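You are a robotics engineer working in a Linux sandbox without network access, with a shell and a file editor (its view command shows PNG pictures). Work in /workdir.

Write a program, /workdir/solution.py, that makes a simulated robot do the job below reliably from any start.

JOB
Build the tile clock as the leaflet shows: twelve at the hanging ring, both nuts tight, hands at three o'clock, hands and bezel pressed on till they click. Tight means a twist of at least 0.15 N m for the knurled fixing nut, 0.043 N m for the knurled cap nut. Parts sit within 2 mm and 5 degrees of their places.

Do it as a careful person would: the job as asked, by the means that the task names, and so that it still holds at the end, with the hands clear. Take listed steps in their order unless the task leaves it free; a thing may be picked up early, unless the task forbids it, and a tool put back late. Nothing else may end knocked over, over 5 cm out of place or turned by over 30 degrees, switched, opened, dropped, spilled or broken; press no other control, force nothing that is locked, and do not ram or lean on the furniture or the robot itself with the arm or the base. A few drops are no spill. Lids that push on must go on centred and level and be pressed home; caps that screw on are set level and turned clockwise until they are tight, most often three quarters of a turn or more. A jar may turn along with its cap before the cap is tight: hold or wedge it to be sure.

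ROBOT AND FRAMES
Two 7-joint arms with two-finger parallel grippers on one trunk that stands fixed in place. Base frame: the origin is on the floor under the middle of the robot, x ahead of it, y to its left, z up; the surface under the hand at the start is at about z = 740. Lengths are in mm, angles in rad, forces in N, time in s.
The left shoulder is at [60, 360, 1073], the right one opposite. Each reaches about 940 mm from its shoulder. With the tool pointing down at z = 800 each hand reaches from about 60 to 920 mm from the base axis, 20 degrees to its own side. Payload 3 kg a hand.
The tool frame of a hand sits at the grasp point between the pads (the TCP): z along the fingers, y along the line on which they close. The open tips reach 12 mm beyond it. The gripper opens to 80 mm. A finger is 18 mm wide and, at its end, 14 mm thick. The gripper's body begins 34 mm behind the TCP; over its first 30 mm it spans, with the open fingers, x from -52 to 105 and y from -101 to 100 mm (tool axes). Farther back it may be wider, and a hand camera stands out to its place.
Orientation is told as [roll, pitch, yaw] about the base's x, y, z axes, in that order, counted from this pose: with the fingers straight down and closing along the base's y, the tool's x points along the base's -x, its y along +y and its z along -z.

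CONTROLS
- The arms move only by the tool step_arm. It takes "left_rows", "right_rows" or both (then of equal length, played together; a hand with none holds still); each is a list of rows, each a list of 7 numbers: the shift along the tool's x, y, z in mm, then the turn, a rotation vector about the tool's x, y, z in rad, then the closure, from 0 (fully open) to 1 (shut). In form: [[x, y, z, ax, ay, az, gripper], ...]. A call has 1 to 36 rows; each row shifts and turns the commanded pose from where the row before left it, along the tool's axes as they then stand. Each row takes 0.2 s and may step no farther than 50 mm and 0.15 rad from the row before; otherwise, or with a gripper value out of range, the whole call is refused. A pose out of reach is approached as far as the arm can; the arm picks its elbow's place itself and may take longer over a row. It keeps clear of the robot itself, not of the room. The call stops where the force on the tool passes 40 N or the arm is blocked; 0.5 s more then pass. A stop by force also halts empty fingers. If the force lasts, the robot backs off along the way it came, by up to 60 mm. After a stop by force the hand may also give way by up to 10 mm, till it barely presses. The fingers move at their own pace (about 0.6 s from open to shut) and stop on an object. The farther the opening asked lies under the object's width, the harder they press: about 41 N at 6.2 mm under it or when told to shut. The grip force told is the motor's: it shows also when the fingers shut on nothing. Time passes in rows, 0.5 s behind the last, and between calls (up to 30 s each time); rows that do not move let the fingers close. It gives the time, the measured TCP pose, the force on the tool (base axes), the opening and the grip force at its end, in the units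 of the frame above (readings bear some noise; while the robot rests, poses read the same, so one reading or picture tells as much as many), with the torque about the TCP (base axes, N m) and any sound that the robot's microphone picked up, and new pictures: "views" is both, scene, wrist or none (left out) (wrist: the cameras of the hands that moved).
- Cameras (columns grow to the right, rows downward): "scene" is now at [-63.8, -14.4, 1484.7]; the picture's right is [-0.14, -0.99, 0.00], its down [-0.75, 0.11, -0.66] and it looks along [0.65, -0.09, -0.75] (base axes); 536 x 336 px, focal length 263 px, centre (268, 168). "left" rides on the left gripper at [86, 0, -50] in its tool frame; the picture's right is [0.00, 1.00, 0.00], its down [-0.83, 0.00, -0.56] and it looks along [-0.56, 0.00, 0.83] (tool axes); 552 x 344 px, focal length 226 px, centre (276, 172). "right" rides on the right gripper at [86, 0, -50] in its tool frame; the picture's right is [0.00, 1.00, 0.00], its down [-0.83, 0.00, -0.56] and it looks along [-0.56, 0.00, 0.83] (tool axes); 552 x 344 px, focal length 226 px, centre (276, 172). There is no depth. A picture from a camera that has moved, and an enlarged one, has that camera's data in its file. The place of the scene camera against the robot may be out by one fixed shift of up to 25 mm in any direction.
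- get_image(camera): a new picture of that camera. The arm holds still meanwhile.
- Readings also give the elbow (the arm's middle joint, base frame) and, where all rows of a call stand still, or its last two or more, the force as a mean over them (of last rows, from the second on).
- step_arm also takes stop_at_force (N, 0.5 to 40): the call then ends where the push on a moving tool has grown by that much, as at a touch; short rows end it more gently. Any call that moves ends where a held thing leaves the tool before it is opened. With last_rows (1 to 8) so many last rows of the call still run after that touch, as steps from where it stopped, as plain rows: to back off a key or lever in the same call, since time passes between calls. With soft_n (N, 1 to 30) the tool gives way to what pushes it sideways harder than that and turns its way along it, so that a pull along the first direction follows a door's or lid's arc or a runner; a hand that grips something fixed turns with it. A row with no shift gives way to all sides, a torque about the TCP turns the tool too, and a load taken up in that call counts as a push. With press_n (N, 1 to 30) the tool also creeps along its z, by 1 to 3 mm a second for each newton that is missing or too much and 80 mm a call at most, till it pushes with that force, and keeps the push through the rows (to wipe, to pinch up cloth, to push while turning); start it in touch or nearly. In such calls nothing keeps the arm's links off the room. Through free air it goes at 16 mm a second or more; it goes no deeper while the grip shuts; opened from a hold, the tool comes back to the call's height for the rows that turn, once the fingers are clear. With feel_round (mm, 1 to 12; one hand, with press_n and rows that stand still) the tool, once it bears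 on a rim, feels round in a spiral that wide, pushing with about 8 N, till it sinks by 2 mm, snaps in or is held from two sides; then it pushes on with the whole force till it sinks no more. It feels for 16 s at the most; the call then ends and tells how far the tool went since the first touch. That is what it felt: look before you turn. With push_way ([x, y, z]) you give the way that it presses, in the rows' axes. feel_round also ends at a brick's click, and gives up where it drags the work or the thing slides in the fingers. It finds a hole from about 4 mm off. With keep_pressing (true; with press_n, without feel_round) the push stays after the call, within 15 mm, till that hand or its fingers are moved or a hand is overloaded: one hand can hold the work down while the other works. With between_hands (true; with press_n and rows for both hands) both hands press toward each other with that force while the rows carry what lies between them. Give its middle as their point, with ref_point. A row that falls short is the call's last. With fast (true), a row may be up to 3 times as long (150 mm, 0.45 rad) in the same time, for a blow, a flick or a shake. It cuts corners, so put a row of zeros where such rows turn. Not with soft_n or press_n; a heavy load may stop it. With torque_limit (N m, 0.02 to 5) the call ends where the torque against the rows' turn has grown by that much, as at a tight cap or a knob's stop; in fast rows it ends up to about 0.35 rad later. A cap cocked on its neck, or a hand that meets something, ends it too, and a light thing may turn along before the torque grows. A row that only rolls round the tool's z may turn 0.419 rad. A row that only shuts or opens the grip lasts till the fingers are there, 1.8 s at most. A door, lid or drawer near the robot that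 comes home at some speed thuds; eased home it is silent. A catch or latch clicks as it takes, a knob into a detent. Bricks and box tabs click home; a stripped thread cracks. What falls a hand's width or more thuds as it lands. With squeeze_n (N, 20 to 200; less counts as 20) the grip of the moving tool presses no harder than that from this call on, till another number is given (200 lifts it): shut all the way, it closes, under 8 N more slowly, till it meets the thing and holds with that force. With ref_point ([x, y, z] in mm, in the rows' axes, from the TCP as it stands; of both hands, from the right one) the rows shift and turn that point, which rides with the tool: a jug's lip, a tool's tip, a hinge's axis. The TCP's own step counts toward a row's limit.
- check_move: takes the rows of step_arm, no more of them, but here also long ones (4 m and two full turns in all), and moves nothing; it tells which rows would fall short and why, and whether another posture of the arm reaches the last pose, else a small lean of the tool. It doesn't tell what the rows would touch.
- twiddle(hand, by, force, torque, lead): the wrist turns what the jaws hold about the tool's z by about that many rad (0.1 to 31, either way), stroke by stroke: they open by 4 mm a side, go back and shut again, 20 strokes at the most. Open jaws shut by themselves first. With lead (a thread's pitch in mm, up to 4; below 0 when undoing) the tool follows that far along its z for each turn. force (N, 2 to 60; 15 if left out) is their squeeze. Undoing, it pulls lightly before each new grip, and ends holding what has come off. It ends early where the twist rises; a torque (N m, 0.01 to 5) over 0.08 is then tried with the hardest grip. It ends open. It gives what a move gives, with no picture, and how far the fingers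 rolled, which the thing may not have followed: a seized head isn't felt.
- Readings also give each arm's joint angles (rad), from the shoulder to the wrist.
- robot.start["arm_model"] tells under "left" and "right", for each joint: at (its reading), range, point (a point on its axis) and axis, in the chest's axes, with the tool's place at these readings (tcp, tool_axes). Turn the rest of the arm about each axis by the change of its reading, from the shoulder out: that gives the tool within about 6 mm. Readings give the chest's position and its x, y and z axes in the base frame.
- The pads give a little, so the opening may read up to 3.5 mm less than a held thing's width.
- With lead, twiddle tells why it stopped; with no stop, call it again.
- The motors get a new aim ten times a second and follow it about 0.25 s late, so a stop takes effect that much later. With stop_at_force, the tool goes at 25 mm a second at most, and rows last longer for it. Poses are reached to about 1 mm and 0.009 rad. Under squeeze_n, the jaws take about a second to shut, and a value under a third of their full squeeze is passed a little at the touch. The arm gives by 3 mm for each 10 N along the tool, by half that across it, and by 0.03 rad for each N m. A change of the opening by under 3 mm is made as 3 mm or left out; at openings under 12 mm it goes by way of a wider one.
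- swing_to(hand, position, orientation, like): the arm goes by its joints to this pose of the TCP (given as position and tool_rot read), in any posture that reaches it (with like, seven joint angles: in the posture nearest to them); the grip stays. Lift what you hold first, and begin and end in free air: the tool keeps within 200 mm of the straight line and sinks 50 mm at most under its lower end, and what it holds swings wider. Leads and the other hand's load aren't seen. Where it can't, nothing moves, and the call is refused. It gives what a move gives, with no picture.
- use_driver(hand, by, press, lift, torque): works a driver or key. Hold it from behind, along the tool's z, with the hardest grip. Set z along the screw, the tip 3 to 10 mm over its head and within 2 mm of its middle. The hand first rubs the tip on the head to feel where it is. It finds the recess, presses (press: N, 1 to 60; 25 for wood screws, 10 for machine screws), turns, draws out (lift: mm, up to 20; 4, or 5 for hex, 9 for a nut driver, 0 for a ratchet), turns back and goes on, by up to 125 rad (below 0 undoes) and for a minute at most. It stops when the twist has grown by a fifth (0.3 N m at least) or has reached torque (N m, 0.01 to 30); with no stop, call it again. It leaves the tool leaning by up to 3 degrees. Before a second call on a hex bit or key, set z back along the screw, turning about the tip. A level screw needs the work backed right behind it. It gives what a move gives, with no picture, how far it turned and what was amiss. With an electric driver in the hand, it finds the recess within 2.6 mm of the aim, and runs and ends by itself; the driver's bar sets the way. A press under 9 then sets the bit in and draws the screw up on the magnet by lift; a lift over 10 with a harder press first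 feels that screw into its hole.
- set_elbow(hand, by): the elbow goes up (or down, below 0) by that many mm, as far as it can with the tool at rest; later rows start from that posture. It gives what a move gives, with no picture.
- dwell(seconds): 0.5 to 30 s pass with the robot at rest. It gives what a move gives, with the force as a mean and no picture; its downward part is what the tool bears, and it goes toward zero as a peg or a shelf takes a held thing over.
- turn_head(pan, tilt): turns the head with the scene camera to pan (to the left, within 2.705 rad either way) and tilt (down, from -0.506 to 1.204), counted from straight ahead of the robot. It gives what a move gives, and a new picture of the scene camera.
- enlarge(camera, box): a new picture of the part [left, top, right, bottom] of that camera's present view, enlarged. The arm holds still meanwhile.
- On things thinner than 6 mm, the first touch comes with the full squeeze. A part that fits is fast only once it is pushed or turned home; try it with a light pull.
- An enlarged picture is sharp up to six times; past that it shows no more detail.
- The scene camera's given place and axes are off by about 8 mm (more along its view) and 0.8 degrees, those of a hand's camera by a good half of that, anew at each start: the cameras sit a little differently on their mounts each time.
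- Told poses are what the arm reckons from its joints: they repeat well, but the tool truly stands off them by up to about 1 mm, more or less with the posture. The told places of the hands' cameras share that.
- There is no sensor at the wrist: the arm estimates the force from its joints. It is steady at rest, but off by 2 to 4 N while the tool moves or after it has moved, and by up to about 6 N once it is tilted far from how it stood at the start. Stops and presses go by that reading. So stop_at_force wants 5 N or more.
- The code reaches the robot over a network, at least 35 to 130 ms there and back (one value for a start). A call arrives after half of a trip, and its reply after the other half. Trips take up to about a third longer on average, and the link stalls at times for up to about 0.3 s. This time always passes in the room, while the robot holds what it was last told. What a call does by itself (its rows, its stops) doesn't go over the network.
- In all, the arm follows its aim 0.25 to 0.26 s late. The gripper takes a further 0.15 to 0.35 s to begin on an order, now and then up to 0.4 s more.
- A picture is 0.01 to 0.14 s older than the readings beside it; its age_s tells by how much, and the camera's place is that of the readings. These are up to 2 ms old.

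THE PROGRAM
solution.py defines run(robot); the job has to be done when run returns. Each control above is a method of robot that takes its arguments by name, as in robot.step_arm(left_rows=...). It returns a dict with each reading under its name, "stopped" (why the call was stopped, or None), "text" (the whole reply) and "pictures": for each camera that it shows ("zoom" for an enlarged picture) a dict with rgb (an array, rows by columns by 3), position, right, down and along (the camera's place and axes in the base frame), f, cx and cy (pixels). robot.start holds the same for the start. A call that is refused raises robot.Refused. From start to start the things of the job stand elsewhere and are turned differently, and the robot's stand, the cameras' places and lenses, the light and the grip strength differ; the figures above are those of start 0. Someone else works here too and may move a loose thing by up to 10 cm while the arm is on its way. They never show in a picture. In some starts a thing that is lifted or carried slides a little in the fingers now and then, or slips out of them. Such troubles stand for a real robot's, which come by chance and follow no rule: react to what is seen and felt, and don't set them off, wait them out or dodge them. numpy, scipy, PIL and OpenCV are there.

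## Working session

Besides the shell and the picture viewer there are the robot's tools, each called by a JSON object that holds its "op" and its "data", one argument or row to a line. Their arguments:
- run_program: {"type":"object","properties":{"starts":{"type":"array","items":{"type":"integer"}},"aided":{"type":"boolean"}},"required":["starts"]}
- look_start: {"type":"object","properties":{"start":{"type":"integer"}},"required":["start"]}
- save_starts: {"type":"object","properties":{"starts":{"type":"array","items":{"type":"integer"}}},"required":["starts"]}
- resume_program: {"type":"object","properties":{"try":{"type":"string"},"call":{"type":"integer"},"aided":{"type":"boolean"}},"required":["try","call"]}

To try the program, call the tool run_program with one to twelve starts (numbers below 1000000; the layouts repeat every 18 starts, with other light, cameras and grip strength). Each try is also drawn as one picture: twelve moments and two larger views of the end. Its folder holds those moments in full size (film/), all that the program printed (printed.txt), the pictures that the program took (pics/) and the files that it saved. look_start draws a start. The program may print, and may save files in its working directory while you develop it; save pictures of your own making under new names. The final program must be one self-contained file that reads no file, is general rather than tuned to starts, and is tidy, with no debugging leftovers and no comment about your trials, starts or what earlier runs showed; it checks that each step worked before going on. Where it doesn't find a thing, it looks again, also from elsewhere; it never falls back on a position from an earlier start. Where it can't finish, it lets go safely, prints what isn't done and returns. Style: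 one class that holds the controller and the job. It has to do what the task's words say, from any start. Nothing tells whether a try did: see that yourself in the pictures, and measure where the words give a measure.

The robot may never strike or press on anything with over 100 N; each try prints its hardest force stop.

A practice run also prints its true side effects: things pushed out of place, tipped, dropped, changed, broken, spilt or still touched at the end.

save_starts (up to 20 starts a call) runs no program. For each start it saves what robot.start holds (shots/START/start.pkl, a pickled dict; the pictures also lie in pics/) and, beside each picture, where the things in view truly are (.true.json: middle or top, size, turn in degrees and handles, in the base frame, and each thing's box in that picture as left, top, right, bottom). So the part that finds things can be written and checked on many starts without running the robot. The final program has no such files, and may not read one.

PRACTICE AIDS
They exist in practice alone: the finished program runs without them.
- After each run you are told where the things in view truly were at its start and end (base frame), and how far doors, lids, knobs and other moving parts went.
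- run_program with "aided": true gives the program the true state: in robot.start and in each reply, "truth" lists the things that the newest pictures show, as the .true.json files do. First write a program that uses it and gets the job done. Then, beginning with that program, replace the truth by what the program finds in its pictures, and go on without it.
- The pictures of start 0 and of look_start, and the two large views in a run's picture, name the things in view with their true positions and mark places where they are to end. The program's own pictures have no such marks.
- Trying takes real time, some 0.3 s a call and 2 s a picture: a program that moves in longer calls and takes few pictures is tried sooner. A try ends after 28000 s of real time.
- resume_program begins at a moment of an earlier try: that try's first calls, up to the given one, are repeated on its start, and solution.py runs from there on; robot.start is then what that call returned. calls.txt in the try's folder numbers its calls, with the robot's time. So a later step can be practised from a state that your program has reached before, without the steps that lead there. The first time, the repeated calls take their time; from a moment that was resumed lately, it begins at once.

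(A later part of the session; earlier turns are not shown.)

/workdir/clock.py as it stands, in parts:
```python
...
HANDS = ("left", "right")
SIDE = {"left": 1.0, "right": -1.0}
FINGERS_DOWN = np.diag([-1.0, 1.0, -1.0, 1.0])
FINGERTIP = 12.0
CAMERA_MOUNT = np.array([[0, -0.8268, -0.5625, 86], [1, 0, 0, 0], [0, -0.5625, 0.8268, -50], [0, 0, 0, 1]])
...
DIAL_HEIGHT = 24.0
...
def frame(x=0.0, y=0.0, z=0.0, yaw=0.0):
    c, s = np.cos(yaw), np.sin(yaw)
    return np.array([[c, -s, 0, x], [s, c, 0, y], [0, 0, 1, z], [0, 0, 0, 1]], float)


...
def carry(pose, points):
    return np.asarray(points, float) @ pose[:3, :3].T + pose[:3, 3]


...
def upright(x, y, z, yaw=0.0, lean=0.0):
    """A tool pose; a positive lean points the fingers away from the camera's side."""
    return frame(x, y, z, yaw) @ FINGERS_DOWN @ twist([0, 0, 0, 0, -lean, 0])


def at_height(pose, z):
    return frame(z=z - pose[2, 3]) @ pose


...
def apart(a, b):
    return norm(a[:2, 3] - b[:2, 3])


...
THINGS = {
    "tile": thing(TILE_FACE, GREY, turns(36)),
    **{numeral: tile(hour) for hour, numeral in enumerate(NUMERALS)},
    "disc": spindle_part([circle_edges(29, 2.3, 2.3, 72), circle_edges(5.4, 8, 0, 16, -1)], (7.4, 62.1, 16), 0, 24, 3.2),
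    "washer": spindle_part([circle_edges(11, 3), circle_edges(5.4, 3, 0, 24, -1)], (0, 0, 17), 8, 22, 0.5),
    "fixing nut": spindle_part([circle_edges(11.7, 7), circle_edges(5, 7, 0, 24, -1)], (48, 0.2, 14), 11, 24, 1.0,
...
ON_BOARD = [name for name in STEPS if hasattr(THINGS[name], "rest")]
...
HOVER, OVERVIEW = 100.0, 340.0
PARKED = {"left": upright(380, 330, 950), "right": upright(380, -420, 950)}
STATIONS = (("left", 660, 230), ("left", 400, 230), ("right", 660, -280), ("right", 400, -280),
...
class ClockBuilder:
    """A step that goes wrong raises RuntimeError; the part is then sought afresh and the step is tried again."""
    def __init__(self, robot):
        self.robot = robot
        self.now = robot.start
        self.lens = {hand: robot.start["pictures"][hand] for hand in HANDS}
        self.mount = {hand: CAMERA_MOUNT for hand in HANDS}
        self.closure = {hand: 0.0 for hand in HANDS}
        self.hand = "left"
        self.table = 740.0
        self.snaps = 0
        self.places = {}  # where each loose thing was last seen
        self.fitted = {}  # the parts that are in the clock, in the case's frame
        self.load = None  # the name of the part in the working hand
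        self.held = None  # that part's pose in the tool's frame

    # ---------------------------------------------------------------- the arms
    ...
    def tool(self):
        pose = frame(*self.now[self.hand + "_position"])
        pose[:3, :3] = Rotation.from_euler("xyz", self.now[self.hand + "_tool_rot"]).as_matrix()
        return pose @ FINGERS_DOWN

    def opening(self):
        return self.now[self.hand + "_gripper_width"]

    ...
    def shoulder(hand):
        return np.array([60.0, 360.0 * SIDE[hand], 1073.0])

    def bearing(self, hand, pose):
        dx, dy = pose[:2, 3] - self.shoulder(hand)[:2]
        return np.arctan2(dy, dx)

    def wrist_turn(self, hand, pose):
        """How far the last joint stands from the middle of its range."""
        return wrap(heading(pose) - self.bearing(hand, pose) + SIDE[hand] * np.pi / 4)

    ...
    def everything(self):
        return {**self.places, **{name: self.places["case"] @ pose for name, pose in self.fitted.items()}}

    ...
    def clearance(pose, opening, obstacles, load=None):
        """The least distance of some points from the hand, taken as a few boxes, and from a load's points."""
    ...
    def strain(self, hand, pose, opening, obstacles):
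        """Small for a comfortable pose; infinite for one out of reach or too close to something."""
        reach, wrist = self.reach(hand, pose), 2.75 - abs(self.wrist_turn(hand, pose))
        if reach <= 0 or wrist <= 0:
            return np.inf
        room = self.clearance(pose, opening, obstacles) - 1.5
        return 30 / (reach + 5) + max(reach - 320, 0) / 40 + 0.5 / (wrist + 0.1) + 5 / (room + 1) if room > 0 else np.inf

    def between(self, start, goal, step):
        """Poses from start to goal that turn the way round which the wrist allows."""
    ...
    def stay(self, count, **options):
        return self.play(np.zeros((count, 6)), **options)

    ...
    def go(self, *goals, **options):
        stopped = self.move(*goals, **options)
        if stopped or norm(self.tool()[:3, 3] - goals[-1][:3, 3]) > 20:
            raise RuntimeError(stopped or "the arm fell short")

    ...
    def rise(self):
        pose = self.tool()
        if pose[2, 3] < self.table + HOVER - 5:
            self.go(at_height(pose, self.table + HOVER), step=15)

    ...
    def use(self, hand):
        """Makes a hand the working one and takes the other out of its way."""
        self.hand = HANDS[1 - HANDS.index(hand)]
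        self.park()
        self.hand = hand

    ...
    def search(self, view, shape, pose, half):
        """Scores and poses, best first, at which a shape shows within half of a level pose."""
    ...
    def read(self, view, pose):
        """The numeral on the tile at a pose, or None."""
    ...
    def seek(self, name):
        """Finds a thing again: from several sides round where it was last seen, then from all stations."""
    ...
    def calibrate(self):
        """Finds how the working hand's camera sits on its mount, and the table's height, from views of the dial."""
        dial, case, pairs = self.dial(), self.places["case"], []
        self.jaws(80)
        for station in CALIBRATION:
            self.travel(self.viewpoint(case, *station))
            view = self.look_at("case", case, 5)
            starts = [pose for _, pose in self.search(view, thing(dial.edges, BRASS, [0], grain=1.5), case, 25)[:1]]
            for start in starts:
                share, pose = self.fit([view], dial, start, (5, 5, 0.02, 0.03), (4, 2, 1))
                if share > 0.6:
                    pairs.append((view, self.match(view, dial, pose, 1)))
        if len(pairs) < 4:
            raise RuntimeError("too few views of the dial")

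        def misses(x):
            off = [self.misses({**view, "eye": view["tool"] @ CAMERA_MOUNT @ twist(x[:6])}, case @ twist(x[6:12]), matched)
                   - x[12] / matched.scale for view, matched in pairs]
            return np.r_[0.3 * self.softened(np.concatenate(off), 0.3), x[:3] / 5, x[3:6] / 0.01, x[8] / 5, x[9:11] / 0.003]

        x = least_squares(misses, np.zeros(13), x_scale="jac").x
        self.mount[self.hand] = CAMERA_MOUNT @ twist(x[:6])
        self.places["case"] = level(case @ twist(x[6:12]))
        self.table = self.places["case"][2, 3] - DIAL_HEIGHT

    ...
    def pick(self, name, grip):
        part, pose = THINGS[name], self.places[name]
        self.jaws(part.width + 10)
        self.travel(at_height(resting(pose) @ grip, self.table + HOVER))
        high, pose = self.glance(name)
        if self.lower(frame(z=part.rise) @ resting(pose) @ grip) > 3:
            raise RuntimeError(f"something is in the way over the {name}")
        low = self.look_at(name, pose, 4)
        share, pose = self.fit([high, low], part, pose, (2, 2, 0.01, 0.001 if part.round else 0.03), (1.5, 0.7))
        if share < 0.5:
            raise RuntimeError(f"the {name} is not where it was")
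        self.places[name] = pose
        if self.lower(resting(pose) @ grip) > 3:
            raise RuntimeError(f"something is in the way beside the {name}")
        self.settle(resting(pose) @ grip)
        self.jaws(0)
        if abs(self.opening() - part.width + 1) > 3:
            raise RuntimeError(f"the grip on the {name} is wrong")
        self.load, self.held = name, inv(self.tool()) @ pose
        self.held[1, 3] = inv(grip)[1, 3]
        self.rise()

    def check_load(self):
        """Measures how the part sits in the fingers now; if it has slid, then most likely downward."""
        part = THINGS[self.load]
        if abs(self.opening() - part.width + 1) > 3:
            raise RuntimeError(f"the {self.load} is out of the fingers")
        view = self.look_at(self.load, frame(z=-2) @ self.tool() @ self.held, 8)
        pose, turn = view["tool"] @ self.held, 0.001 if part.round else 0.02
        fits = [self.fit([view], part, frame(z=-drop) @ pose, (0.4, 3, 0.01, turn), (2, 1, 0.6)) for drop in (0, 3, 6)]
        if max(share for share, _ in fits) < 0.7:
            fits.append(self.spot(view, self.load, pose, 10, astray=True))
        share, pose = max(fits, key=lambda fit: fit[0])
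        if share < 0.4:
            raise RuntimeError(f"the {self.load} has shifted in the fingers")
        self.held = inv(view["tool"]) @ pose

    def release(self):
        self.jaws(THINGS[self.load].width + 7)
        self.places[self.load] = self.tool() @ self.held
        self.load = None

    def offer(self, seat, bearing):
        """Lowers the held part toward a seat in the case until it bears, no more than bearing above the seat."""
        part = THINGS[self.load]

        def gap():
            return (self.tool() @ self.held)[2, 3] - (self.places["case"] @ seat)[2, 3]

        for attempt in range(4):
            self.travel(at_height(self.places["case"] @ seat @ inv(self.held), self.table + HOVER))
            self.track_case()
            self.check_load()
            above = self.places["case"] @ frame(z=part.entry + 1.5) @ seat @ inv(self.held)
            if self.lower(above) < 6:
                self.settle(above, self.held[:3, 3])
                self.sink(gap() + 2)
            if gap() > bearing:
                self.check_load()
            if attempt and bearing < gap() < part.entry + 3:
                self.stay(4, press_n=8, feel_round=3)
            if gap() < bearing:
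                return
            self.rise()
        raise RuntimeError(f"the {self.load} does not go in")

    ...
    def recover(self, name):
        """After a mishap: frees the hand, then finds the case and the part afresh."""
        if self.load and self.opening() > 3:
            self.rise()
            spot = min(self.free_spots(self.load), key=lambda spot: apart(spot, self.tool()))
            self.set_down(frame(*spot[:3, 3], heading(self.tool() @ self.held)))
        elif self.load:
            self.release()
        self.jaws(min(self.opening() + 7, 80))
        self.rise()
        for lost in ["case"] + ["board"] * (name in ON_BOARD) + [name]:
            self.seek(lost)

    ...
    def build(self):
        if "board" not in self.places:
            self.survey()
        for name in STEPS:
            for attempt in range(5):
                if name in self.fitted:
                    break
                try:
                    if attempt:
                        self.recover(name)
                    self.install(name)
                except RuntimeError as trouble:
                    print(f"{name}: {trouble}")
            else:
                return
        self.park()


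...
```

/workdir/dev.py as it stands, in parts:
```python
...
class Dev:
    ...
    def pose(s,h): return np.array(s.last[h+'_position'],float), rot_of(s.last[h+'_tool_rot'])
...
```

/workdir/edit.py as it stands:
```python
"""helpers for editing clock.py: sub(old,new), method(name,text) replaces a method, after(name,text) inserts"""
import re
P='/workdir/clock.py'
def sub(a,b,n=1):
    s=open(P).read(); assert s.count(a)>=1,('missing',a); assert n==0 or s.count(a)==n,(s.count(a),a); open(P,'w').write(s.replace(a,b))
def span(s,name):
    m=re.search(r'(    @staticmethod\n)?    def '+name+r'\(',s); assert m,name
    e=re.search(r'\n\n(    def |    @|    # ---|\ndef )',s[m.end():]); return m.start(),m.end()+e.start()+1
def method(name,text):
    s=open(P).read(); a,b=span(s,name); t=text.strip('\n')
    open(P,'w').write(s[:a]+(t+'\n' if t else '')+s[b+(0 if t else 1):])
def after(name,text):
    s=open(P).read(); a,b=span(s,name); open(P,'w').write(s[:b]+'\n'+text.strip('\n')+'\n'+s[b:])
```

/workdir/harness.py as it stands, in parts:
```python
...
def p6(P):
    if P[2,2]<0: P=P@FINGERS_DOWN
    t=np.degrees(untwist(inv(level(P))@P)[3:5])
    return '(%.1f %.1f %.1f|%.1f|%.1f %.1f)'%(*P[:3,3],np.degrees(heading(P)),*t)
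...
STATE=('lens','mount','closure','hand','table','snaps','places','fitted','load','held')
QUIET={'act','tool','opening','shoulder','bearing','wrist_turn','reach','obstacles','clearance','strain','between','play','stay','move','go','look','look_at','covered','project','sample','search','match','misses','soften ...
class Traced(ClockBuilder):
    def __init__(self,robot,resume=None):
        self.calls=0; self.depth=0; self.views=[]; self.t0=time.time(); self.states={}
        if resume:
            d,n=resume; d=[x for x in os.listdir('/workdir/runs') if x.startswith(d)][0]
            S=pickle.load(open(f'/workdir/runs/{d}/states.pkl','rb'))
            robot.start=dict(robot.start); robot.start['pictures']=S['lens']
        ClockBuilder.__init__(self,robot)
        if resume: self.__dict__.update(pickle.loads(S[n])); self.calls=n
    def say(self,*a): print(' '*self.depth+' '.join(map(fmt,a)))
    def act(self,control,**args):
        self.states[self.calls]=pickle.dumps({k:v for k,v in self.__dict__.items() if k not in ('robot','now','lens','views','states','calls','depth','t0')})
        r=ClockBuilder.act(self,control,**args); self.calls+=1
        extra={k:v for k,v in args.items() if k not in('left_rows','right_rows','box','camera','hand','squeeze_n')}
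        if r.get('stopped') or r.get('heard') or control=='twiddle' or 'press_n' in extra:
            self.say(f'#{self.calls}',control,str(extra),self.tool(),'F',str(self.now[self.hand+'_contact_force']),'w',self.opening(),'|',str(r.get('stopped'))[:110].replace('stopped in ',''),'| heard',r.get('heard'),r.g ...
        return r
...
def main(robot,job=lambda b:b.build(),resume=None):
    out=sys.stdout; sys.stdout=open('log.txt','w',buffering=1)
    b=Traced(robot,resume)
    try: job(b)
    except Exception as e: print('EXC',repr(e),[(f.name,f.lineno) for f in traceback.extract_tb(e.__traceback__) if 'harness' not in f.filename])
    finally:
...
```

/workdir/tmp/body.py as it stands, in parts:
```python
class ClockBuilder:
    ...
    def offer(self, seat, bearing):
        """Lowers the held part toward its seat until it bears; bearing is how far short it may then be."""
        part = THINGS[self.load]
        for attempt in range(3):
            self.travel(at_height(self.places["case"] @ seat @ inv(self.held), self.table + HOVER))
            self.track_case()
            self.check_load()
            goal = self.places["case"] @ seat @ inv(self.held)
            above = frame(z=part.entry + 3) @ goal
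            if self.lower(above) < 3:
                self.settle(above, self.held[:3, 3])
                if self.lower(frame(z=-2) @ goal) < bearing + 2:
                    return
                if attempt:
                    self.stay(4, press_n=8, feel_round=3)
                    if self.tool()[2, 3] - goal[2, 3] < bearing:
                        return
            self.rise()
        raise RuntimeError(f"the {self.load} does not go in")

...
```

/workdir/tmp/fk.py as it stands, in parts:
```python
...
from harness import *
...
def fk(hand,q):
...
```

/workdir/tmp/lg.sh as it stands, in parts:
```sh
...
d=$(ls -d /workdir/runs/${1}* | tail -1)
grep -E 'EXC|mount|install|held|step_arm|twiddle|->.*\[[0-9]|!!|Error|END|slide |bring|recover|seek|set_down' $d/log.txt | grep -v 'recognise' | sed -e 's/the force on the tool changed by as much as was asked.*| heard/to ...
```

```bash
cd /workdir && cat > tmp/q.py <<'EOF'
import sys,re,glob; sys.path.insert(0,'/workdir'); sys.path.insert(0,'/workdir/tmp')
from fk import *
for d in sys.argv[1:]:
  for l in open(glob.glob(f'/workdir/runs/{d}*/log.txt')[0]):
    m=re.search(r'^ *(travel|settle) \((\S+) (\S+) (\S+)\|(\S+)\|.* q \[(.*)\]',l)
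    if not m: continue
    q=np.array(m[6].split(),float); p=np.array([m[2],m[3],m[4]],float)
    hand=min(HANDS,key=lambda h:norm(fk(h,q)[-1]-p)); 
    if hand!='left': continue
    e=fk(hand,q)[3]; u=p[:2]-[60,360]; u/=norm(u)
    print(m[1][0],p.round().tolist(),m[5].split('|')[0],'elbow y %.0f off %.0f'%(e[1],u[0]*(e[1]-360)-u[1]*(e[0]-60)),q[[0,1,2,6]])
EOF
python3 tmp/q.py 026 027 | cut -c1-100
```

```text
t [660.0, 230.0, 1080.0] 0.1 elbow y 335 off 6 [0.1  0.2  0.13 0.23]
t [380.0, 331.0, 950.0] 0.1 elbow y 360 off -7 [ 0.05 -0.52  0.05  0.07]
t [524.0, -47.0, 914.0] -41.1 elbow y 256 off 35 [0.41 0.42 0.33 0.12]
t [588.0, -58.0, 896.0] -150.1 elbow y 274 off 82 [ 0.16  0.68  0.6  -1.68]
t [528.0, -91.0, 893.0] 27.9 elbow y 208 off 9 [0.7  0.52 0.07 1.28]
t [487.0, -112.0, 921.0] 27.2 elbow y 186 off -35 [ 1.07  0.43 -0.16  1.84]
t [564.0, -78.0, 861.0] -40.7 elbow y 198 off 32 [0.53 0.81 0.26 0.11]
t [541.0, -60.0, 840.0] -41.1 elbow y 230 off 39 [0.47 0.6  0.26 0.15]
t [661.0, 229.0, 1080.0] -0.4 elbow y 334 off 4 [0.14 0.2  0.08 0.22]
t [400.0, 229.0, 1079.0] 0.2 elbow y 372 off -27 [ 0.22 -0.59  0.14  0.3 ]
t [380.0, 330.0, 950.0] 0.1 elbow y 369 off 1 [ 0.1  -0.52 -0.01  0.09]
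t [644.0, 237.0, 839.0] 84.0 elbow y 319 off 4 [0.18 0.49 0.02 1.69]
s [644.0, 238.0, 756.0] 83.9 elbow y 310 off 3 [0.19 0.68 0.01 1.68]
t [624.0, -83.0, 840.0] -97.3 elbow y 256 off 89 [ 0.2   0.92  0.61 -0.73]
s [622.0, -83.0, 781.0] -97.2 elbow y 245 off 86 [ 0.24  1.01  0.56 -0.71]
t [380.0, 329.0, 952.0] -0.0 elbow y 296 off -73 [-0.29 -0.56  0.45 -0.15]
t [681.0, 111.0, 839.0] -41.8 elbow y 337 off 78 [-0.06  0.74  0.5  -0.07]
s [681.0, 111.0, 757.0] -41.2 elbow y 330 off 82 [-0.02  0.9   0.45 -0.02]
t [681.0, 110.0, 839.0] -41.6 elbow y 337 off 78 [-0.06  0.74  0.5  -0.07]
t [379.0, 329.0, 948.0] 0.4 elbow y 290 off -78 [-0.32 -0.56  0.49 -0.17]
t [640.0, 127.0, 949.0] -22.0 elbow y 353 off 69 [-0.21  0.45  0.64  0.21]
t [682.0, 176.0, 839.0] -55.1 elbow y 384 off 98 [-0.27  0.73  0.61 -0.33]
s [682.0, 177.0, 757.0] -54.9 elbow y 377 off 99 [-0.2   0.88  0.52 -0.29]
t [495.0, -67.0, 838.0] -96.7 elbow y 296 off 130 [ 0.02  0.72  0.79 -0.46]
s [494.0, -66.0, 781.0] -97.2 elbow y 284 off 135 [ 0.08  0.83  0.71 -0.42]
t [380.0, 330.0, 948.0] 0.0 elbow y 249 off -119 [-0.51 -0.62  0.7  -0.3 ]
t [459.0, -240.0, 838.0] -152.8 elbow y 189 off 118 [ 0.39  1.04  0.83 -1.28]
s [461.0, -241.0, 757.0] -153.7 elbow y 177 off 116 [ 0.43  1.18  0.77 -1.29]
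t [585.0, -134.0, 839.0] -156.4 elbow y 254 off 120 [ 0.15  1.04  0.84 -1.58]
s [585.0, -134.0, 782.0] -156.9 elbow y 244 off 118 [ 0.19  1.13  0.78 -1.58]
t [382.0, 331.0, 949.0] 0.0 elbow y 238 off -130 [-0.56 -0.64  0.75 -0.33]
t [380.0, 331.0, 951.0] 0.1 elbow y 230 off -138 [-0.58 -0.67  0.77 -0.36]
t [380.0, 330.0, 950.0] -0.3 elbow y 223 off -146 [-0.61 -0.68  0.81 -0.38]
t [771.0, 246.0, 948.0] -9.2 elbow y 414 off 97 [-0.41  0.83  0.8   0.3 ]
t [812.0, 241.0, 839.0] 77.0 elbow y 367 off 55 [-0.14  1.02  0.46  1.7 ]
s [814.0, 240.0, 756.0] 77.5 elbow y 361 off 52 [-0.11  1.19  0.43  1.71]
t [533.0, -16.0, 840.0] -156.1 elbow y 381 off 198 [-0.33  0.99  1.13 -1.41]
s [534.0, -15.0, 781.0] -156.9 elbow y 375 off 202 [-0.28  1.08  1.03 -1.4 ]
t [565.0, 131.0, 840.0] -55.6 elbow y 426 off 158 [-0.55  0.69  0.97  0.03]
s [566.0, 131.0, 757.0] -56.0 elbow y 419 off 167 [-0.42  0.85  0.79  0.11]
t [580.0, 120.0, 839.0] -56.0 elbow y 419 off 158 [-0.5   0.73  0.95  0.01]
```

```bash
cd /workdir
cat > solution.py <<'EOF'
import sys; sys.path.insert(0,'/workdir')
from harness import *
def job(b):
    def q(t=''):
        e=b.now['left_elbow']; u=b.tool()[:2,3]-[60,360]; u/=norm(u)
        print(t,b.now['clock'],p6(b.tool()),np.array(b.now['left_joint angles']),e,'off %.0f'%(u[0]*(e[1]-360)-u[1]*(e[0]-60)))
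    b.hand='left'; q()
    def up():
        try: r=b.act('set_elbow',hand='left',by=300); q('up'); print(r['text'].split('left_elbow')[1].split('\n')[1:4])
        except b.robot.Refused as e: print('refused',e)
    up(); up()
    b.go(upright(600,380,840,-1)); q(); up()
    b.go(upright(600,380,840,1.9)); q(); up()
    b.go(upright(600,380,840,-3)); q(); up()
    b.go(upright(540,-60,840,-3)); q(); up()
    b.go(upright(380,330,950,0)); q(); up()
    b.go(upright(660,230,1080,0)); q(); up()
    b.go(upright(500,380,840,0)); q(); up()
def run(robot): main(robot,job,resume=('026',118))
EOF
```

```text
(no output)
```

{"op": "resume_program", "data": {
  "try": "026_start0",
  "call": 118
}}

```text
start 0: the program ran to its end; ended at 172 s after 7 calls; force stops 0; side effects: none; picture: runs/028_start0/film.png
truly, at the start (base frame, mm): round walnut clock case middle [574.0, -77.0, 770.0], turned -97.0 degrees; hour one tile middle [549.0, -252.0, 745.0], turned -66.0 degrees; hour two tile middle [512.0, -338.0, 745.0], turned -39.0 degrees; hour three tile middle [767.0, -30.0, 745.0], turned -116.0 degrees; hour four tile middle [649.0, -255.0, 745.0], turned -110.0 degrees; hour five tile middle [716.0, -389.0, 745.0], turned -154.0 degrees; hour six tile middle [682.0, 110.0, 745.0], turned 139.0 degrees; hour seven tile middle [775.0, -158.0, 745.0], turned -83.0 degrees; hour eight tile middle [815.0, 240.0, 745.0], turned -103.0 degrees; hour nine tile middle [611.0, -352.0, 745.0], turned -71.0 degrees; hour ten tile middle [567.0, 131.0, 745.0], turned -56.0 degrees; hour eleven tile middle [456.0, 100.0, 745.0], turned 19.0 degrees; hour twelve tile middle [645.0, 237.0, 745.0], turned 84.0 degrees; blue centre disc middle [522.0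, 375.0, 760.0], turned -86.0 degrees; thick steel washer middle [519.0, 313.0, 758.0], turned -86.0 degrees; knurled fixing nut middle [567.0, 316.0, 757.0], turned -86.0 degrees
truly, at the end (base frame, mm): round walnut clock case middle [574.0, -77.0, 770.0], turned -97.0 degrees; hour one tile middle [549.0, -252.0, 745.0], turned -66.0 degrees; hour two tile middle [512.0, -338.0, 745.0], turned -39.0 degrees; hour three tile middle [550.0, -139.0, 765.0], turned 173.0 degrees; hour four tile middle [649.0, -255.0, 745.0], turned -110.0 degrees; hour five tile middle [716.0, -389.0, 745.0], turned -154.0 degrees; hour six tile middle [682.0, 110.0, 745.0], turned 139.0 degrees; hour seven tile middle [775.0, -158.0, 745.0], turned -83.0 degrees; hour eight tile middle [815.0, 240.0, 745.0], turned -103.0 degrees; hour nine tile middle [611.0, -352.0, 745.0], turned -71.0 degrees; hour ten tile middle [567.0, 131.0, 745.0], turned -56.0 degrees; hour eleven tile middle [456.0, 100.0, 745.0], turned 19.0 degrees; hour twelve tile middle [622.0, -83.0, 765.0], turned -97.0 degrees; blue centre disc middle [522.0, 375.0, 760.0], turned -86.0 degrees; thick steel washer middle [519.0, 313.0, 758.0], turned -86.0 degrees; knurled fixing nut middle [567.0, 316.0, 757.0], turned -86.0 degrees
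fitted 2 calls 125 real 8
```

```bash
cd /workdir && cat $(ls -d runs/* | tail -1)/log.txt | cut -c1-220
```

```text
 153.3 (681.1 110.8 839.0|-41.8|0.0 0.1) [-0.06  0.74  0.5   1.71 -0.47  0.81 -0.07] [329.0, 335.8, 1257.1] off 78
up 154.3 (680.9 111.3 839.0|-41.7|0.0 0.1) [ 0.    0.72  0.43  1.72 -0.39  0.79 -0.11] [324.0, 324.9, 1260.9] off 66
['left hand out of reach, approached as far as the arm can: row 1', 'right_position: [379.0, -419.4, 950.6]', 'right_tool_rot: [0.0, 0.002, -0.007]']
up 155.4 (681.3 111.2 839.3|-41.7|0.0 0.0) [ 0.15  0.68  0.26  1.72 -0.24  0.77 -0.2 ] [314.9, 301.0, 1268.0] off 40
['left hand out of reach, approached as far as the arm can: row 1', 'right_position: [379.0, -419.5, 950.5]', 'right_tool_rot: [0.0, 0.002, -0.007]']
 157.3 (598.9 378.9 839.9|-57.3|-0.2 -0.1) [-0.33  0.38  0.28  2.25 -0.2   0.53 -0.9 ] [248.0, 399.9, 1337.1] off 33
up 158.2 (599.1 379.3 839.7|-57.1|-0.2 0.1) [-0.33  0.38  0.28  2.25 -0.2   0.53 -0.89] [248.0, 399.9, 1337.1] off 33
['left hand out of reach, approached as far as the arm can: row 1', 'right_position: [378.9, -419.4, 950.5]', 'right_tool_rot: [0.0, 0.002, -0.009]']
 163.4 (598.8 378.5 839.6|109.0|-0.3 -0.0) [ 0.23  0.37 -0.25  2.26  0.18  0.52  1.75] [250.0, 337.1, 1338.0] off -29
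up 164.3 (598.9 378.8 839.8|108.8|-0.3 0.0) [ 0.23  0.37 -0.25  2.26  0.18  0.52  1.74] [249.1, 337.1, 1337.9] off -29
['left hand out of reach, approached as far as the arm can: row 1', 'right_position: [378.9, -419.3, 950.5]', 'right_tool_rot: [0.0, 0.002, -0.009]']
#125 step_arm {} (599.6 378.5 840.4|-126.6|-0.2 0.0) F [0.4, -0.9, -1.6] w 59.70 | row 34 (left hand): the arm was blocked (forearm on something outside); the commanded pose is now t | heard None 
EXC RuntimeError('stopped in row 34 (left hand): the arm was blocked (forearm on something outside); the commanded pose is now the measured one') [('job', 14), ('go', 355)]
END calls 125 views 0 real 8 fitted 2
```

```bash
cd /workdir && cat > solution.py <<'EOF'
import sys; sys.path.insert(0,'/workdir')
from harness import *
def job(b):
    def q(t=''):
        e=b.now[b.hand+'_elbow']; u=b.tool()[:2,3]-b.shoulder(b.hand)[:2]; u/=norm(u)
        print(t,b.now['clock'],'r%.1f'%(time.time()-b.t0),p6(b.tool()),np.array(b.now[b.hand+'_joint angles']),e[1],'off %.0f'%(u[0]*(e[1]-360*SIDE[b.hand])-u[1]*(e[0]-60)))
    def swing(p):
        h=b.hand; j=b.now[h+'_joint angles']
        like=[-SIDE[h]*b.bearing(h,p),j[1],0,j[3],0,j[5],SIDE[h]*b.wrist_turn(h,p)-np.pi/4]
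        try:
            r=b.act('swing_to',hand=h,position=p[:3,3].tolist(),orientation=Rotation.from_matrix((p@FINGERS_DOWN)[:3,:3]).as_euler('xyz').tolist(),like=like); q(p6(p))
            if r['stopped']: print(r['text'])
        except b.robot.Refused as e: print('refused',p6(p),e)
    b.hand='left'; q()
    for p in [b.tool(),upright(600,250,840,-1),upright(600,380,840,-1),upright(600,380,840,1.9),upright(600,380,840,-3),upright(540,-60,840,-3),upright(400,230,1080),upright(380,330,950,0),upright(660,230,1080,0),upright(500,380,840,0),
       upright(840,330,840,0),upright(850,330,840,0),upright(858,330,840,0),upright(560,-80,860,-.7,-.3),upright(487,-112,921,.47,.5),upright(400,300,840),upright(400,300,800),upright(380,330,950,0)]: swing(p)
    b.hand='right'
    for p in [upright(540,-500,840,1),upright(540,-100,840,3),upright(540,-100,840,-1),upright(380,-420,950)]: swing(p)
def run(robot): main(robot,job,resume=('026',118))
EOF
```

```text
(no output)
```

{"op": "resume_program", "data": {
  "try": "026_start0",
  "call": 118
}}

```text
start 0: the program ran to its end; ended at 215 s after 22 calls; force stops 0; side effects: none; picture: runs/029_start0/film.png
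truly, at the start (base frame, mm): round walnut clock case middle [574.0, -77.0, 770.0], turned -97.0 degrees; hour one tile middle [549.0, -252.0, 745.0], turned -66.0 degrees; hour two tile middle [512.0, -338.0, 745.0], turned -39.0 degrees; hour three tile middle [767.0, -30.0, 745.0], turned -116.0 degrees; hour four tile middle [649.0, -255.0, 745.0], turned -110.0 degrees; hour five tile middle [716.0, -389.0, 745.0], turned -154.0 degrees; hour six tile middle [682.0, 110.0, 745.0], turned 139.0 degrees; hour seven tile middle [775.0, -158.0, 745.0], turned -83.0 degrees; hour eight tile middle [815.0, 240.0, 745.0], turned -103.0 degrees; hour nine tile middle [611.0, -352.0, 745.0], turned -71.0 degrees; hour ten tile middle [567.0, 131.0, 745.0], turned -56.0 degrees; hour eleven tile middle [456.0, 100.0, 745.0], turned 19.0 degrees; hour twelve tile middle [645.0, 237.0, 745.0], turned 84.0 degrees; blue centre disc middle [522.0, 375.0, 760.0], turned -86.0 degrees; thick steel washer middle [519.0, 313.0, 758.0], turned -86.0 degrees; knurled fixing nut middle [567.0, 316.0, 757.0], turned -86.0 degrees
truly, at the end (base frame, mm): round walnut clock case middle [574.0, -77.0, 770.0], turned -97.0 degrees; hour one tile middle [549.0, -252.0, 745.0], turned -66.0 degrees; hour two tile middle [512.0, -338.0, 745.0], turned -39.0 degrees; hour three tile middle [550.0, -139.0, 765.0], turned 173.0 degrees; hour four tile middle [649.0, -255.0, 745.0], turned -110.0 degrees; hour five tile middle [716.0, -389.0, 745.0], turned -154.0 degrees; hour six tile middle [682.0, 110.0, 745.0], turned 139.0 degrees; hour seven tile middle [775.0, -158.0, 745.0], turned -83.0 degrees; hour eight tile middle [815.0, 240.0, 745.0], turned -103.0 degrees; hour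 nine tile middle [611.0, -352.0, 745.0], turned -71.0 degrees; hour ten tile middle [567.0, 131.0, 745.0], turned -56.0 degrees; hour eleven tile middle [456.0, 100.0, 745.0], turned 19.0 degrees; hour twelve tile middle [622.0, -83.0, 765.0], turned -97.0 degrees; blue centre disc middle [522.0, 375.0, 760.0], turned -86.0 degrees; thick steel washer middle [519.0, 313.0, 758.0], turned -86.0 degrees; knurled fixing nut middle [567.0, 316.0, 757.0], turned -86.0 degrees
fitted 2 calls 140 real 27
```

```bash
cd /workdir && cat $(ls -d runs/* | tail -1)/log.txt | cut -c1-220
```

```text
 153.3 r0.0 (681.1 110.8 839.0|-41.8|0.0 0.1) [-0.06  0.74  0.5   1.71 -0.47  0.81 -0.07] 335.8 off 78
(681.1 110.8 839.0|-41.8|0.0 0.1) 154.8 r0.6 (681.1 110.9 839.0|-42.1|-0.1 -0.2) [ 0.32  0.66  0.07  1.73 -0.06  0.74 -0.32] 273.9 off 11
(600.0 250.0 840.0|-57.3|0.0 0.0) 156.4 r1.4 (600.0 250.6 840.1|-57.5|0.0 -0.1) [-0.21  0.42  0.39  2.21 -0.3   0.56 -0.6 ] 370.1 off 50
(600.0 380.0 840.0|-57.3|0.0 0.0) 158.0 r2.0 (599.9 380.7 839.9|-57.1|0.0 0.0) [-0.05  0.36  0.01  2.26 -0.01  0.52 -1.03] 369.0 off 2
(600.0 380.0 840.0|108.9|0.0 0.0) 162.6 r3.8 (599.7 380.0 840.0|108.7|0.1 -0.1) [-0.01  0.36 -0.03  2.25  0.02  0.52  1.85] 364.1 off -3
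(600.0 380.0 840.0|-171.9|0.0 0.0) 170.0 r6.5 (599.9 380.1 840.1|-171.9|0.1 -0.0) [-0.09  0.36  0.05  2.26 -0.03  0.52 -3.01] 373.0 off 6
(540.0 -60.0 840.0|-171.9|0.0 0.0) 172.7 r7.7 (540.0 -59.8 839.9|-171.8|0.0 0.0) [ 0.68  0.58  0.04  1.87 -0.04  0.69 -2.26] 205.0 off 6
(400.0 230.0 1080.0|-0.0|0.0 0.0) 177.7 r9.6 (400.4 229.5 1080.0|0.0|-0.1 0.2) [ 0.35 -0.58  0.02  2.61  0.01  1.12  0.35] 393.8 off -4
(380.0 330.0 950.0|-0.0|0.0 0.0) 179.4 r10.3 (379.8 330.3 949.8|-0.1|0.1 -0.0) [-0.21 -0.54  0.36  2.92  0.27  0.75 -0.1 ] 311.0 off -57
(660.0 230.0 1080.0|-0.0|0.0 0.0) 182.0 r11.6 (660.0 229.7 1080.1|0.2|-0.2 -0.1) [ 0.22  0.19 -0.01  1.8   0.01  1.15  0.21] 330.0 off -0
(500.0 380.0 840.0|-0.0|0.0 0.0) 184.0 r12.5 (499.9 380.3 840.0|-0.0|-0.2 -0.1) [ 0.57  0.19 -0.57  2.59  0.28  0.4  -0.25] 328.0 off -38
(840.0 330.0 840.0|-0.0|0.0 0.0) 187.3 r14.1 (839.6 330.7 840.0|-0.1|0.1 0.2) [ 0.07  1.06 -0.05  1.01  0.05  1.08  0.02] 343.1 off -5
(850.0 330.0 840.0|-0.0|0.0 0.0) 188.3 r14.5 (849.2 330.3 840.3|-0.1|0.2 0.2) [ 0.06  1.12 -0.05  0.9   0.04  1.13  0.02] 344.0 off -4
(858.0 330.0 840.0|-0.0|0.0 0.0) 189.3 r15.0 (858.4 330.2 840.4|-0.1|0.2 0.1) [ 0.06  1.19 -0.05  0.76  0.04  1.19  0.02] 344.9 off -3
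(560.0 -80.0 860.0|-40.1|-0.0 17.2) 191.8 r16.3 (560.0 -79.7 860.5|-40.2|0.1 17.1) [ 1.05  0.84 -0.45  1.4   0.34  1.29 -0.16] 130.9 off -58
(487.0 -112.0 921.0|26.9|-0.0 -28.6) 195.1 r17.8 (486.9 -111.8 920.7|26.9|-0.1 -28.6) [ 1.39  0.48 -0.5   1.94 -0.41  0.73  1.72] 160.9 off -77
(400.0 300.0 840.0|-0.0|0.0 0.0) 197.9 r19.3 (400.3 299.9 840.0|-0.2|-0.2 0.1) [ 0.35 -0.04 -0.18  2.89 -0.01  0.29  0.18] 351.0 off 3
(400.0 300.0 800.0|-0.0|0.0 0.0) 198.9 r19.8 (400.2 299.8 800.2|-0.2|0.3 0.1) [ 0.25  0.13 -0.06  2.87  0.02  0.14  0.17] 335.0 off -4
(380.0 330.0 950.0|-0.0|0.0 0.0) 200.8 r20.8 (379.8 330.4 950.1|0.2|0.0 0.0) [ 0.07 -0.52  0.03  2.93  0.02  0.73  0.08] 363.0 off -5
(540.0 -500.0 840.0|57.3|0.0 0.0) 203.3 r22.1 (540.7 -500.2 840.0|57.2|0.1 0.0) [-0.28  0.28 -0.01  2.4   0.01  0.47 -1.29] -405.9 off 1
(540.0 -100.0 840.0|171.9|0.0 0.0) 205.8 r23.3 (540.1 -99.4 839.8|171.9|-0.0 0.2) [ 0.38  0.38  0.12  2.24 -0.09  0.53 -2.44] -279.9 off -14
(540.0 -100.0 840.0|-57.3|0.0 0.0) 211.8 r25.8 (539.7 -99.7 839.9|-57.6|0.0 -0.1) [ 0.54  0.38 -0.04  2.24  0.02  0.53  1.49] -263.8 off 5
(380.0 -420.0 950.0|-0.0|0.0 0.0) 214.9 r27.3 (379.9 -420.0 950.2|0.2|0.2 -0.2) [-0.22 -0.5   0.04  2.92  0.03  0.72 -0.21] -339.9 off 6
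END calls 140 views 0 real 27 fitted 2
```

```bash
cd /workdir && awk '/#196 .*install I$/,/#268/' runs/027_start0/log.txt | grep -v 'travel\|read\|glance\|release\|fetch\|plan' | sed -e 's/ q \[.*//' -e 's/| row.*//' -e "s/step_arm {'stop_at_force': 7}/stop/" | cut -c1-130 | head -90
```

```text
 #196 t263 r84 R install I
   #196 t263 r84 R pick I (0.0 0.0 17.0|90.0|0.0 0.0)
      fit [v24] I 0.60 (608.7 -199.2 745.0|-6.2|0.2 0.4) d (5.8 -1.8 -0.3|0.1|-0.2 -0.0)
      fit [v24] I 0.57 (607.5 -198.7 744.7|-6.5|-0.2 0.0) d (1.6 1.5 -0.7|-0.2|-0.2 0.0)
    lower (608.7 -199.2 772.0|83.8|0.0 0.0) -> 0.29
    fit [v24 v25] I 0.87 (608.4 -196.8 741.5|-6.3|0.4 0.2) d (-0.5 2.3 -3.5|-0.2|0.3 -0.2)
    lower (608.4 -196.8 758.5|83.7|0.0 0.0) -> -0.35
    settle (608.3 -197.2 758.4|83.9|0.3 0.1) err [-0.11 -0.37 -0.15]
    held (0.4 0.0 -17.0|-90.2|0.6 -0.1) w 48.80 41.10
   #206 t277 r93 R offer (56.3 -32.5 -4.0|-30.0|0.0 0.0) 1.50
    #207 t280 r95 R track_case
     fit [v26] shape 0.92 (558.3 -75.1 764.2|-6.9|0.0 0.0) d (-0.1 -0.7 1.1|-0.0|0.0 0.0)
    #208 t280 r95 R check_load
     fit [v27] I 0.75 (610.8 -112.8 822.4|-36.5|0.5 -0.1) d (0.1 -0.1 -0.3|0.0|0.2 -0.0)
     fit [v27] I 0.75 (610.9 -112.8 822.4|-36.5|0.5 -0.1) d (0.1 -0.0 2.7|0.1|0.2 -0.0)
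     fit [v27] I 0.07 (611.2 -113.0 816.5|-35.7|0.0 -0.1) d (0.5 -0.0 -0.2|0.9|-0.2 0.0)
     held (0.3 -0.1 -17.3|-90.2|0.7 -0.1) w 48.80 40.90
    lower (610.2 -114.2 783.0|53.3|0.1 0.7) -> 0.34
    settle (610.0 -113.7 783.4|53.1|-0.1 0.9) err [-0.2   0.48  0.44]
    #211 t284 r98 R sink 7.94
      #212 stop (609.9 -113.8 782.6|53.2|-0.1 0.9) F [-0.4, 0.0, 0.7] w 48.80 
     lower (610.0 -113.7 775.5|53.1|-0.1 0.9) -> 7.14
      #213 stop (609.8 -113.8 782.5|53.2|-0.1 0.9) F [-0.4, 0.5, 0.6] w 48.80 
     lower (609.9 -113.8 775.5|53.2|-0.1 0.9) -> 7.04
    #213 t286 r100 R check_load
     fit [v28] I 0.60 (610.3 -113.5 765.2|-37.3|-0.5 -0.4) d (0.1 0.5 -0.1|-0.3|-0.4 -0.1)
     fit [v28] I 0.21 (610.2 -114.2 761.6|-36.8|-0.1 0.0) d (0.4 -0.2 -0.6|0.1|0.0 0.2)
     fit [v28] I 0.21 (610.3 -114.2 761.4|-36.9|-0.2 -0.0) d (0.5 -0.0 2.1|0.1|-0.1 0.2)
      fit [v28] I 0.63 (611.4 -112.4 764.4|-36.0|2.5 -0.1) d (0.3 2.0 -0.8|0.9|2.6 0.1)
      fit [v28] I 0.30 (604.2 -120.3 765.9|116.2|-0.8 -3.3) d (-3.3 1.2 0.7|3.2|-0.8 -3.3)
     held (2.3 -0.4 -18.0|-89.2|3.3 0.0) w 48.80 41.00
    #216 t288 r103 R track_case
     fit [v29] shape 0.94 (558.1 -74.8 764.3|-6.8|0.0 0.0) d (-0.3 0.3 1.2|0.1|0.0 0.0)
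    #217 t288 r103 R check_load
     fit [v30] I 0.72 (610.5 -114.2 821.2|-36.9|-0.6 0.3) d (0.3 0.1 -0.7|-0.4|-1.0 0.5)
     fit [v30] I 0.72 (610.5 -114.2 821.2|-36.9|-0.6 0.3) d (0.3 0.2 2.3|-0.3|-1.0 0.5)
     fit [v30] I 0.07 (610.5 -114.5 815.4|-34.9|0.2 -0.3) d (0.4 -0.1 -0.4|1.7|-0.2 -0.1)
     held (2.5 -0.6 -18.7|-89.6|2.3 0.5) w 48.80 41.50
    lower (608.5 -114.6 784.6|52.8|-0.5 2.3) -> -0.67
    settle (608.6 -114.7 785.2|52.6|-0.4 2.4) err [ 0.14 -0.13  0.63]
    #220 t292 r107 R sink 8.13
     lower (608.6 -114.7 777.1|52.6|-0.4 2.4) -> 2.03
  #222 t295 r109 R measure I
   #223 t296 r110 R track_case
    fit [v31] shape 0.91 (558.2 -75.2 764.0|-6.9|0.0 -0.0) d (0.1 -0.4 0.9|-0.1|0.0 -0.0)
   fit [v32] shape 0.96 (609.9 -114.3 760.5|-37.4|0.4 -0.1) d (-0.2 -0.2 0.5|-0.5|0.4 -0.1)
   -> [0.96 (56.0 -32.6 -3.5|-30.5|0.4 -0.1)]
 #225 t296 r110 R install II
   #225 t296 r110 R pick II (0.0 0.0 17.0|90.0|0.0 0.0)
      fit [v33] II 0.86 (512.4 -337.8 740.1|51.3|0.1 -0.1) d (-0.5 1.4 0.9|0.0|0.2 -0.0)
      fit [v33] II 0.83 (512.4 -337.8 740.1|51.3|0.2 -0.0) d (-0.5 -1.5 0.9|0.0|0.2 -0.0)
    lower (512.4 -337.8 767.1|141.3|0.0 0.0) -> -0.62
    fit [v33 v34] II 0.88 (512.6 -338.3 740.8|51.4|0.1 -0.0) d (-0.3 -0.5 0.7|0.1|0.1 0.1)
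    lower (512.6 -338.3 757.8|141.4|0.0 0.0) -> 0.49
    settle (512.6 -338.7 758.4|141.6|0.0 0.6) err [-0.01 -0.36  0.59]
    held (0.3 0.0 -17.4|-90.1|0.7 -0.1) w 48.80 41.00
   #235 t312 r120 R offer (32.5 -56.3 -4.0|-60.0|0.0 0.0) 1.50
    #236 t316 r123 R track_case
     fit [v35] shape 0.94 (558.1 -74.4 764.4|-6.8|0.0 -0.0) d (-0.2 0.7 1.3|0.1|0.0 -0.0)
    #237 t316 r123 R check_load
     fit [v36] II 0.73 (583.6 -134.1 823.0|-66.8|0.2 0.2) d (0.2 0.1 0.0|-0.2|-0.1 -0.1)
     fit [v36] II 0.20 (583.6 -134.9 820.1|-66.3|0.3 0.6) d (1.0 -0.3 0.1|0.2|0.1 0.3)
     fit [v36] II 0.05 (583.5 -134.1 816.3|-66.5|0.3 0.4) d (0.2 -0.1 -0.7|0.0|0.0 0.1)
     held (0.4 -0.2 -17.4|-90.4|0.6 -0.2) w 48.80 40.90
    lower (583.4 -134.1 783.3|23.5|0.2 0.6) -> -0.96
    settle (583.6 -134.2 783.5|23.6|-0.0 0.8) err [ 0.2  -0.09  0.24]
    #240 t320 r126 R sink 7.74
      #241 stop (583.5 -134.4 781.6|23.6|-0.0 0.8) F [0.4, -1.5, 0.1] w 48.70 
     lower (583.6 -134.2 775.8|23.6|-0.0 0.8) -> 5.84
      #242 stop (583.4 -133.7 781.4|23.6|-0.0 0.7) F [-1.3, 0.0, 0.8] w 48.70 
     lower (583.5 -134.4 775.8|23.6|-0.0 0.8) -> 5.64
    #242 t322 r128 R check_load
     fit [v37] II 0.53 (583.6 -133.9 764.1|-66.8|0.2 -0.3) d (0.0 -0.0 0.1|0.0|0.3 -0.1)
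     fit [v37] II 0.25 (583.6 -134.7 761.0|-66.0|0.2 -0.2) d (0.8 -0.3 -0.1|0.7|0.3 0.0)
     fit [v37] II 0.26 (583.4 -133.8 761.0|-67.3|0.7 -0.3) d (-0.1 -0.2 2.9|-0.6|0.8 -0.1)
      fit [v37] II 0.63 (581.7 -135.1 765.6|-69.6|-0.1 -2.6) d (0.4 -2.2 1.6|-2.8|-0.0 -2.5)
      fit [v37] II 0.22 (582.5 -141.0 765.1|84.0|0.8 -0.3) d (-0.6 0.7 1.1|0.8|0.8 -0.3)
     held (-1.9 -0.6 -15.8|-93.2|0.6 -2.6) w 48.70 41.00
    #245 t324 r131 R track_case
     fit [v38] shape 0.95 (558.1 -75.0 763.9|-6.8|0.0 -0.0) d (0.1 -0.6 0.9|-0.0|0.0 -0.0)
    #246 t324 r131 R check_load
     fit [v39] II 0.80 (584.0 -134.9 823.3|-67.6|-0.1 0.5) d (0.0 -0.0 0.1|-0.4|-0.1 0.2)
     fit [v39] II 0.19 (583.9 -135.1 820.1|-66.2|-0.0 0.6) d (0.2 -0.2 -0.1|1.1|-0.1 0.3)
     fit [v39] II 0.06 (583.9 -135.2 817.0|-67.4|0.2 0.7) d (0.3 -0.3 -0.2|-0.2|0.2 0.4)
     held (-1.9 -0.6 -15.7|-93.6|0.5 -2.4) w 48.70 41.30
     #248 stop (585.5 -133.7 789.0|26.8|2.3 0.4) F [-0.4, 1.5, 0.2] w 48.70 
    lower (585.5 -133.9 781.2|26.7|2.5 0.3) -> 7.83
    #248 t328 r135 R check_load
     fit [v40] II 0.69 (583.8 -134.6 773.2|-66.7|0.1 -0.2) d (0.0 0.1 -0.0|0.1|0.1 -0.1)
     fit [v40] II 0.17 (583.7 -134.9 770.1|-65.5|-0.1 0.2) d (0.2 -0.2 -0.2|1.3|-0.1 0.3)
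```

```bash
cd /workdir && cat > tmp/e.py <<'EOF'
import sys; sys.path.insert(0,'/workdir')
from edit import *
sub('''PARKED = {"left": upright(380, 330, 950), "right": upright(380, -420, 950)}''','''PARKED = {"left": upright(420, 340, 1080), "right": upright(420, -500, 1080)}''')
sub('''SIDE = {"left": 1.0, "right": -1.0}
''','''SIDE = {"left": 1.0, "right": -1.0}
OTHER = {"left": "right", "right": "left"}
''')
sub('''HANDS[1 - HANDS.index(hand)]''','''OTHER[hand]''')
sub('''        if reach <= 0 or wrist <= 0:''','''        if reach <= 0 or wrist <= 0 or apart(pose, PARKED[OTHER[hand]]) < 240:''')
method('unwind','')
method('travel','''
    def posture(self, pose):
        """Joint angles for a tool pose with the elbow straight up, where it keeps clear of the wall."""
        upper, fore, axis = np.hypot(316, 82.5), np.hypot(384, 82.5), pose[:3, 2]
        bearing = self.bearing(self.hand, pose @ frame(z=-207))
        outward = np.array([np.cos(bearing), np.sin(bearing), 0])
        pitch = np.arctan2(-axis @ outward, -axis[2])
        wrist = pose[:3, 3] - 207 * axis - self.shoulder(self.hand)
        out, up = wrist @ outward - 88 * np.cos(pitch), wrist[2] + 88 * np.sin(pitch)
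        span = min(np.hypot(out, up), upper + fore - 1)
        shoulder = np.arctan2(out, up) - np.arccos((upper ** 2 + span ** 2 - fore ** 2) / (2 * upper * span)) - 0.255
        elbow = np.arccos((span ** 2 - upper ** 2 - fore ** 2) / (2 * upper * fore)) + 0.467
        return [-SIDE[self.hand] * bearing, shoulder, 0, elbow, 0, np.pi - shoulder - elbow + pitch,
                SIDE[self.hand] * self.wrist_turn(self.hand, pose) - np.pi / 4]

    def swing(self, pose):
        stopped = self.act("swing_to", hand=self.hand, position=pose[:3, 3].tolist(), like=self.posture(pose),
                           orientation=Rotation.from_matrix((pose @ FINGERS_DOWN)[:3, :3]).as_euler("xyz").tolist())["stopped"]
        if stopped:
            raise RuntimeError(stopped)

    def travel(self, goal):
        """Goes over to a pose, in short swings, at the lowest height at which hand and load clear everything."""
        obstacles = self.obstacles([self.load])
        load = carry(self.held, THINGS[self.load].body) if self.load else None
        for height in self.table + HOVER + np.array([0, 30, 60, 100, 160, 240]):
            start, end = (at_height(pose, max(height, pose[2, 3])) for pose in (self.tool(), goal))
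            way = self.between(start, end, 25)
            if all(self.clearance(pose, self.opening(), obstacles, load) > 6 for pose in way):
                break
        if start[2, 3] > self.tool()[2, 3] + 5:
            self.go(start, step=15)
        for leg in np.array_split(way, norm(end[:3, 3] - start[:3, 3]) // 180 + 1):
            self.swing(leg[-1])
        if end[2, 3] > goal[2, 3] + 5:
            self.go(goal)
''')
sub('''        self.table = 740.0
''','''        self.heights = {hand: 740.0 for hand in HANDS}
''')
sub('''    def opening(self):''','''    @property
    def table(self):
        """The table's height as the working arm reckons it."""
        return self.heights[self.hand]

    def opening(self):''')
sub('''        self.table = self.places["case"][2, 3] - DIAL_HEIGHT''','''        self.heights[self.hand] = self.places["case"][2, 3] - DIAL_HEIGHT''')
sub('''(2, 2, 0.01, 0.001 if part.round else 0.03), (1.5, 0.7))''','''(4, 4, 0.02, 0.001 if part.round else 0.03))''')
sub('''        if max(share for share, _ in fits) < 0.7:''','''        if max(share for share, _ in fits) < 0.4:''')
sub('''            if attempt and bearing < gap() < part.entry + 3:
                self.stay(4, press_n=8, feel_round=3)''','''            if bearing < gap() < part.entry + 3:
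                self.stay(4, press_n=8, feel_round=2 + attempt)''')
sub('''        for attempt in range(4):
            self.travel(at_height(self.places["case"] @ seat''','''        for attempt in range(3):
            self.travel(at_height(self.places["case"] @ seat''')
sub('''        if self.load and self.opening() > 3:
            self.rise()''','''        self.stay(4)
        if self.load and self.opening() > 3:
            self.rise()''')
sub('''                except RuntimeError as trouble:''','''                except (RuntimeError, self.robot.Refused) as trouble:''')
sub('''        for lost in ["case"] + ["board"] * (name in ON_BOARD) + [name]:
            self.seek(lost)''','''        for lost in ["case"] + ["board"] * (name in ON_BOARD) + [name]:
            self.seek(lost)''')
sub('''        elif self.load:
            self.release()
''','''        elif self.load:
            self.places[self.load], self.load = self.tool() @ self.held, None
''')
sub('''        self.load = None

    def offer''','''        self.load = None

    def offer''')
EOF
python3 tmp/e.py && sed -i "s/'everything',/'everything','posture','swing',/" harness.py && python3 - <<'EOF'
s=open('harness.py').read()
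s=s.replace("if resume: self.__dict__.update(pickle.loads(S[n])); self.calls=n","""if resume:
            self.__dict__.update(pickle.loads(S[n])); self.calls=n
            if 'table' in self.__dict__: t=self.__dict__.pop('table'); self.heights={'left':t,'right':t+1}""")
open('harness.py','w').write(s)
import sys; sys.path.insert(0,'tmp')
from fk import *
b=ClockBuilder.__new__(ClockBuilder)
for b.hand,p in (('left',upright(600,250,840,-1)),('right',upright(420,-500,1080,2)),('left',upright(560,-80,860,-.7,-.3)),('right',upright(850,-330,760,0))):
    q=b.posture(p); print(np.array(q),fk(b.hand,q)[-1])
EOF
cat > solution.py <<'EOF'
import sys; sys.path.insert(0,'/workdir')
from harness import *
def run(robot): main(robot)
EOF
```

```text
[ 0.2   0.39  0.    2.22  0.    0.54 -0.8 ] [600.1  250.06 839.65]
[-0.37 -0.51  0.    2.55  0.    1.1  -2.37] [ 420.13 -500.13 1079.66]
[0.72 0.79 0.   1.4  0.   1.26 0.02] [560.96 -79.1  859.57]
[0.04 1.29 0.   0.78 0.   1.07 0.04] [ 849.98 -330.05  759.44]
```

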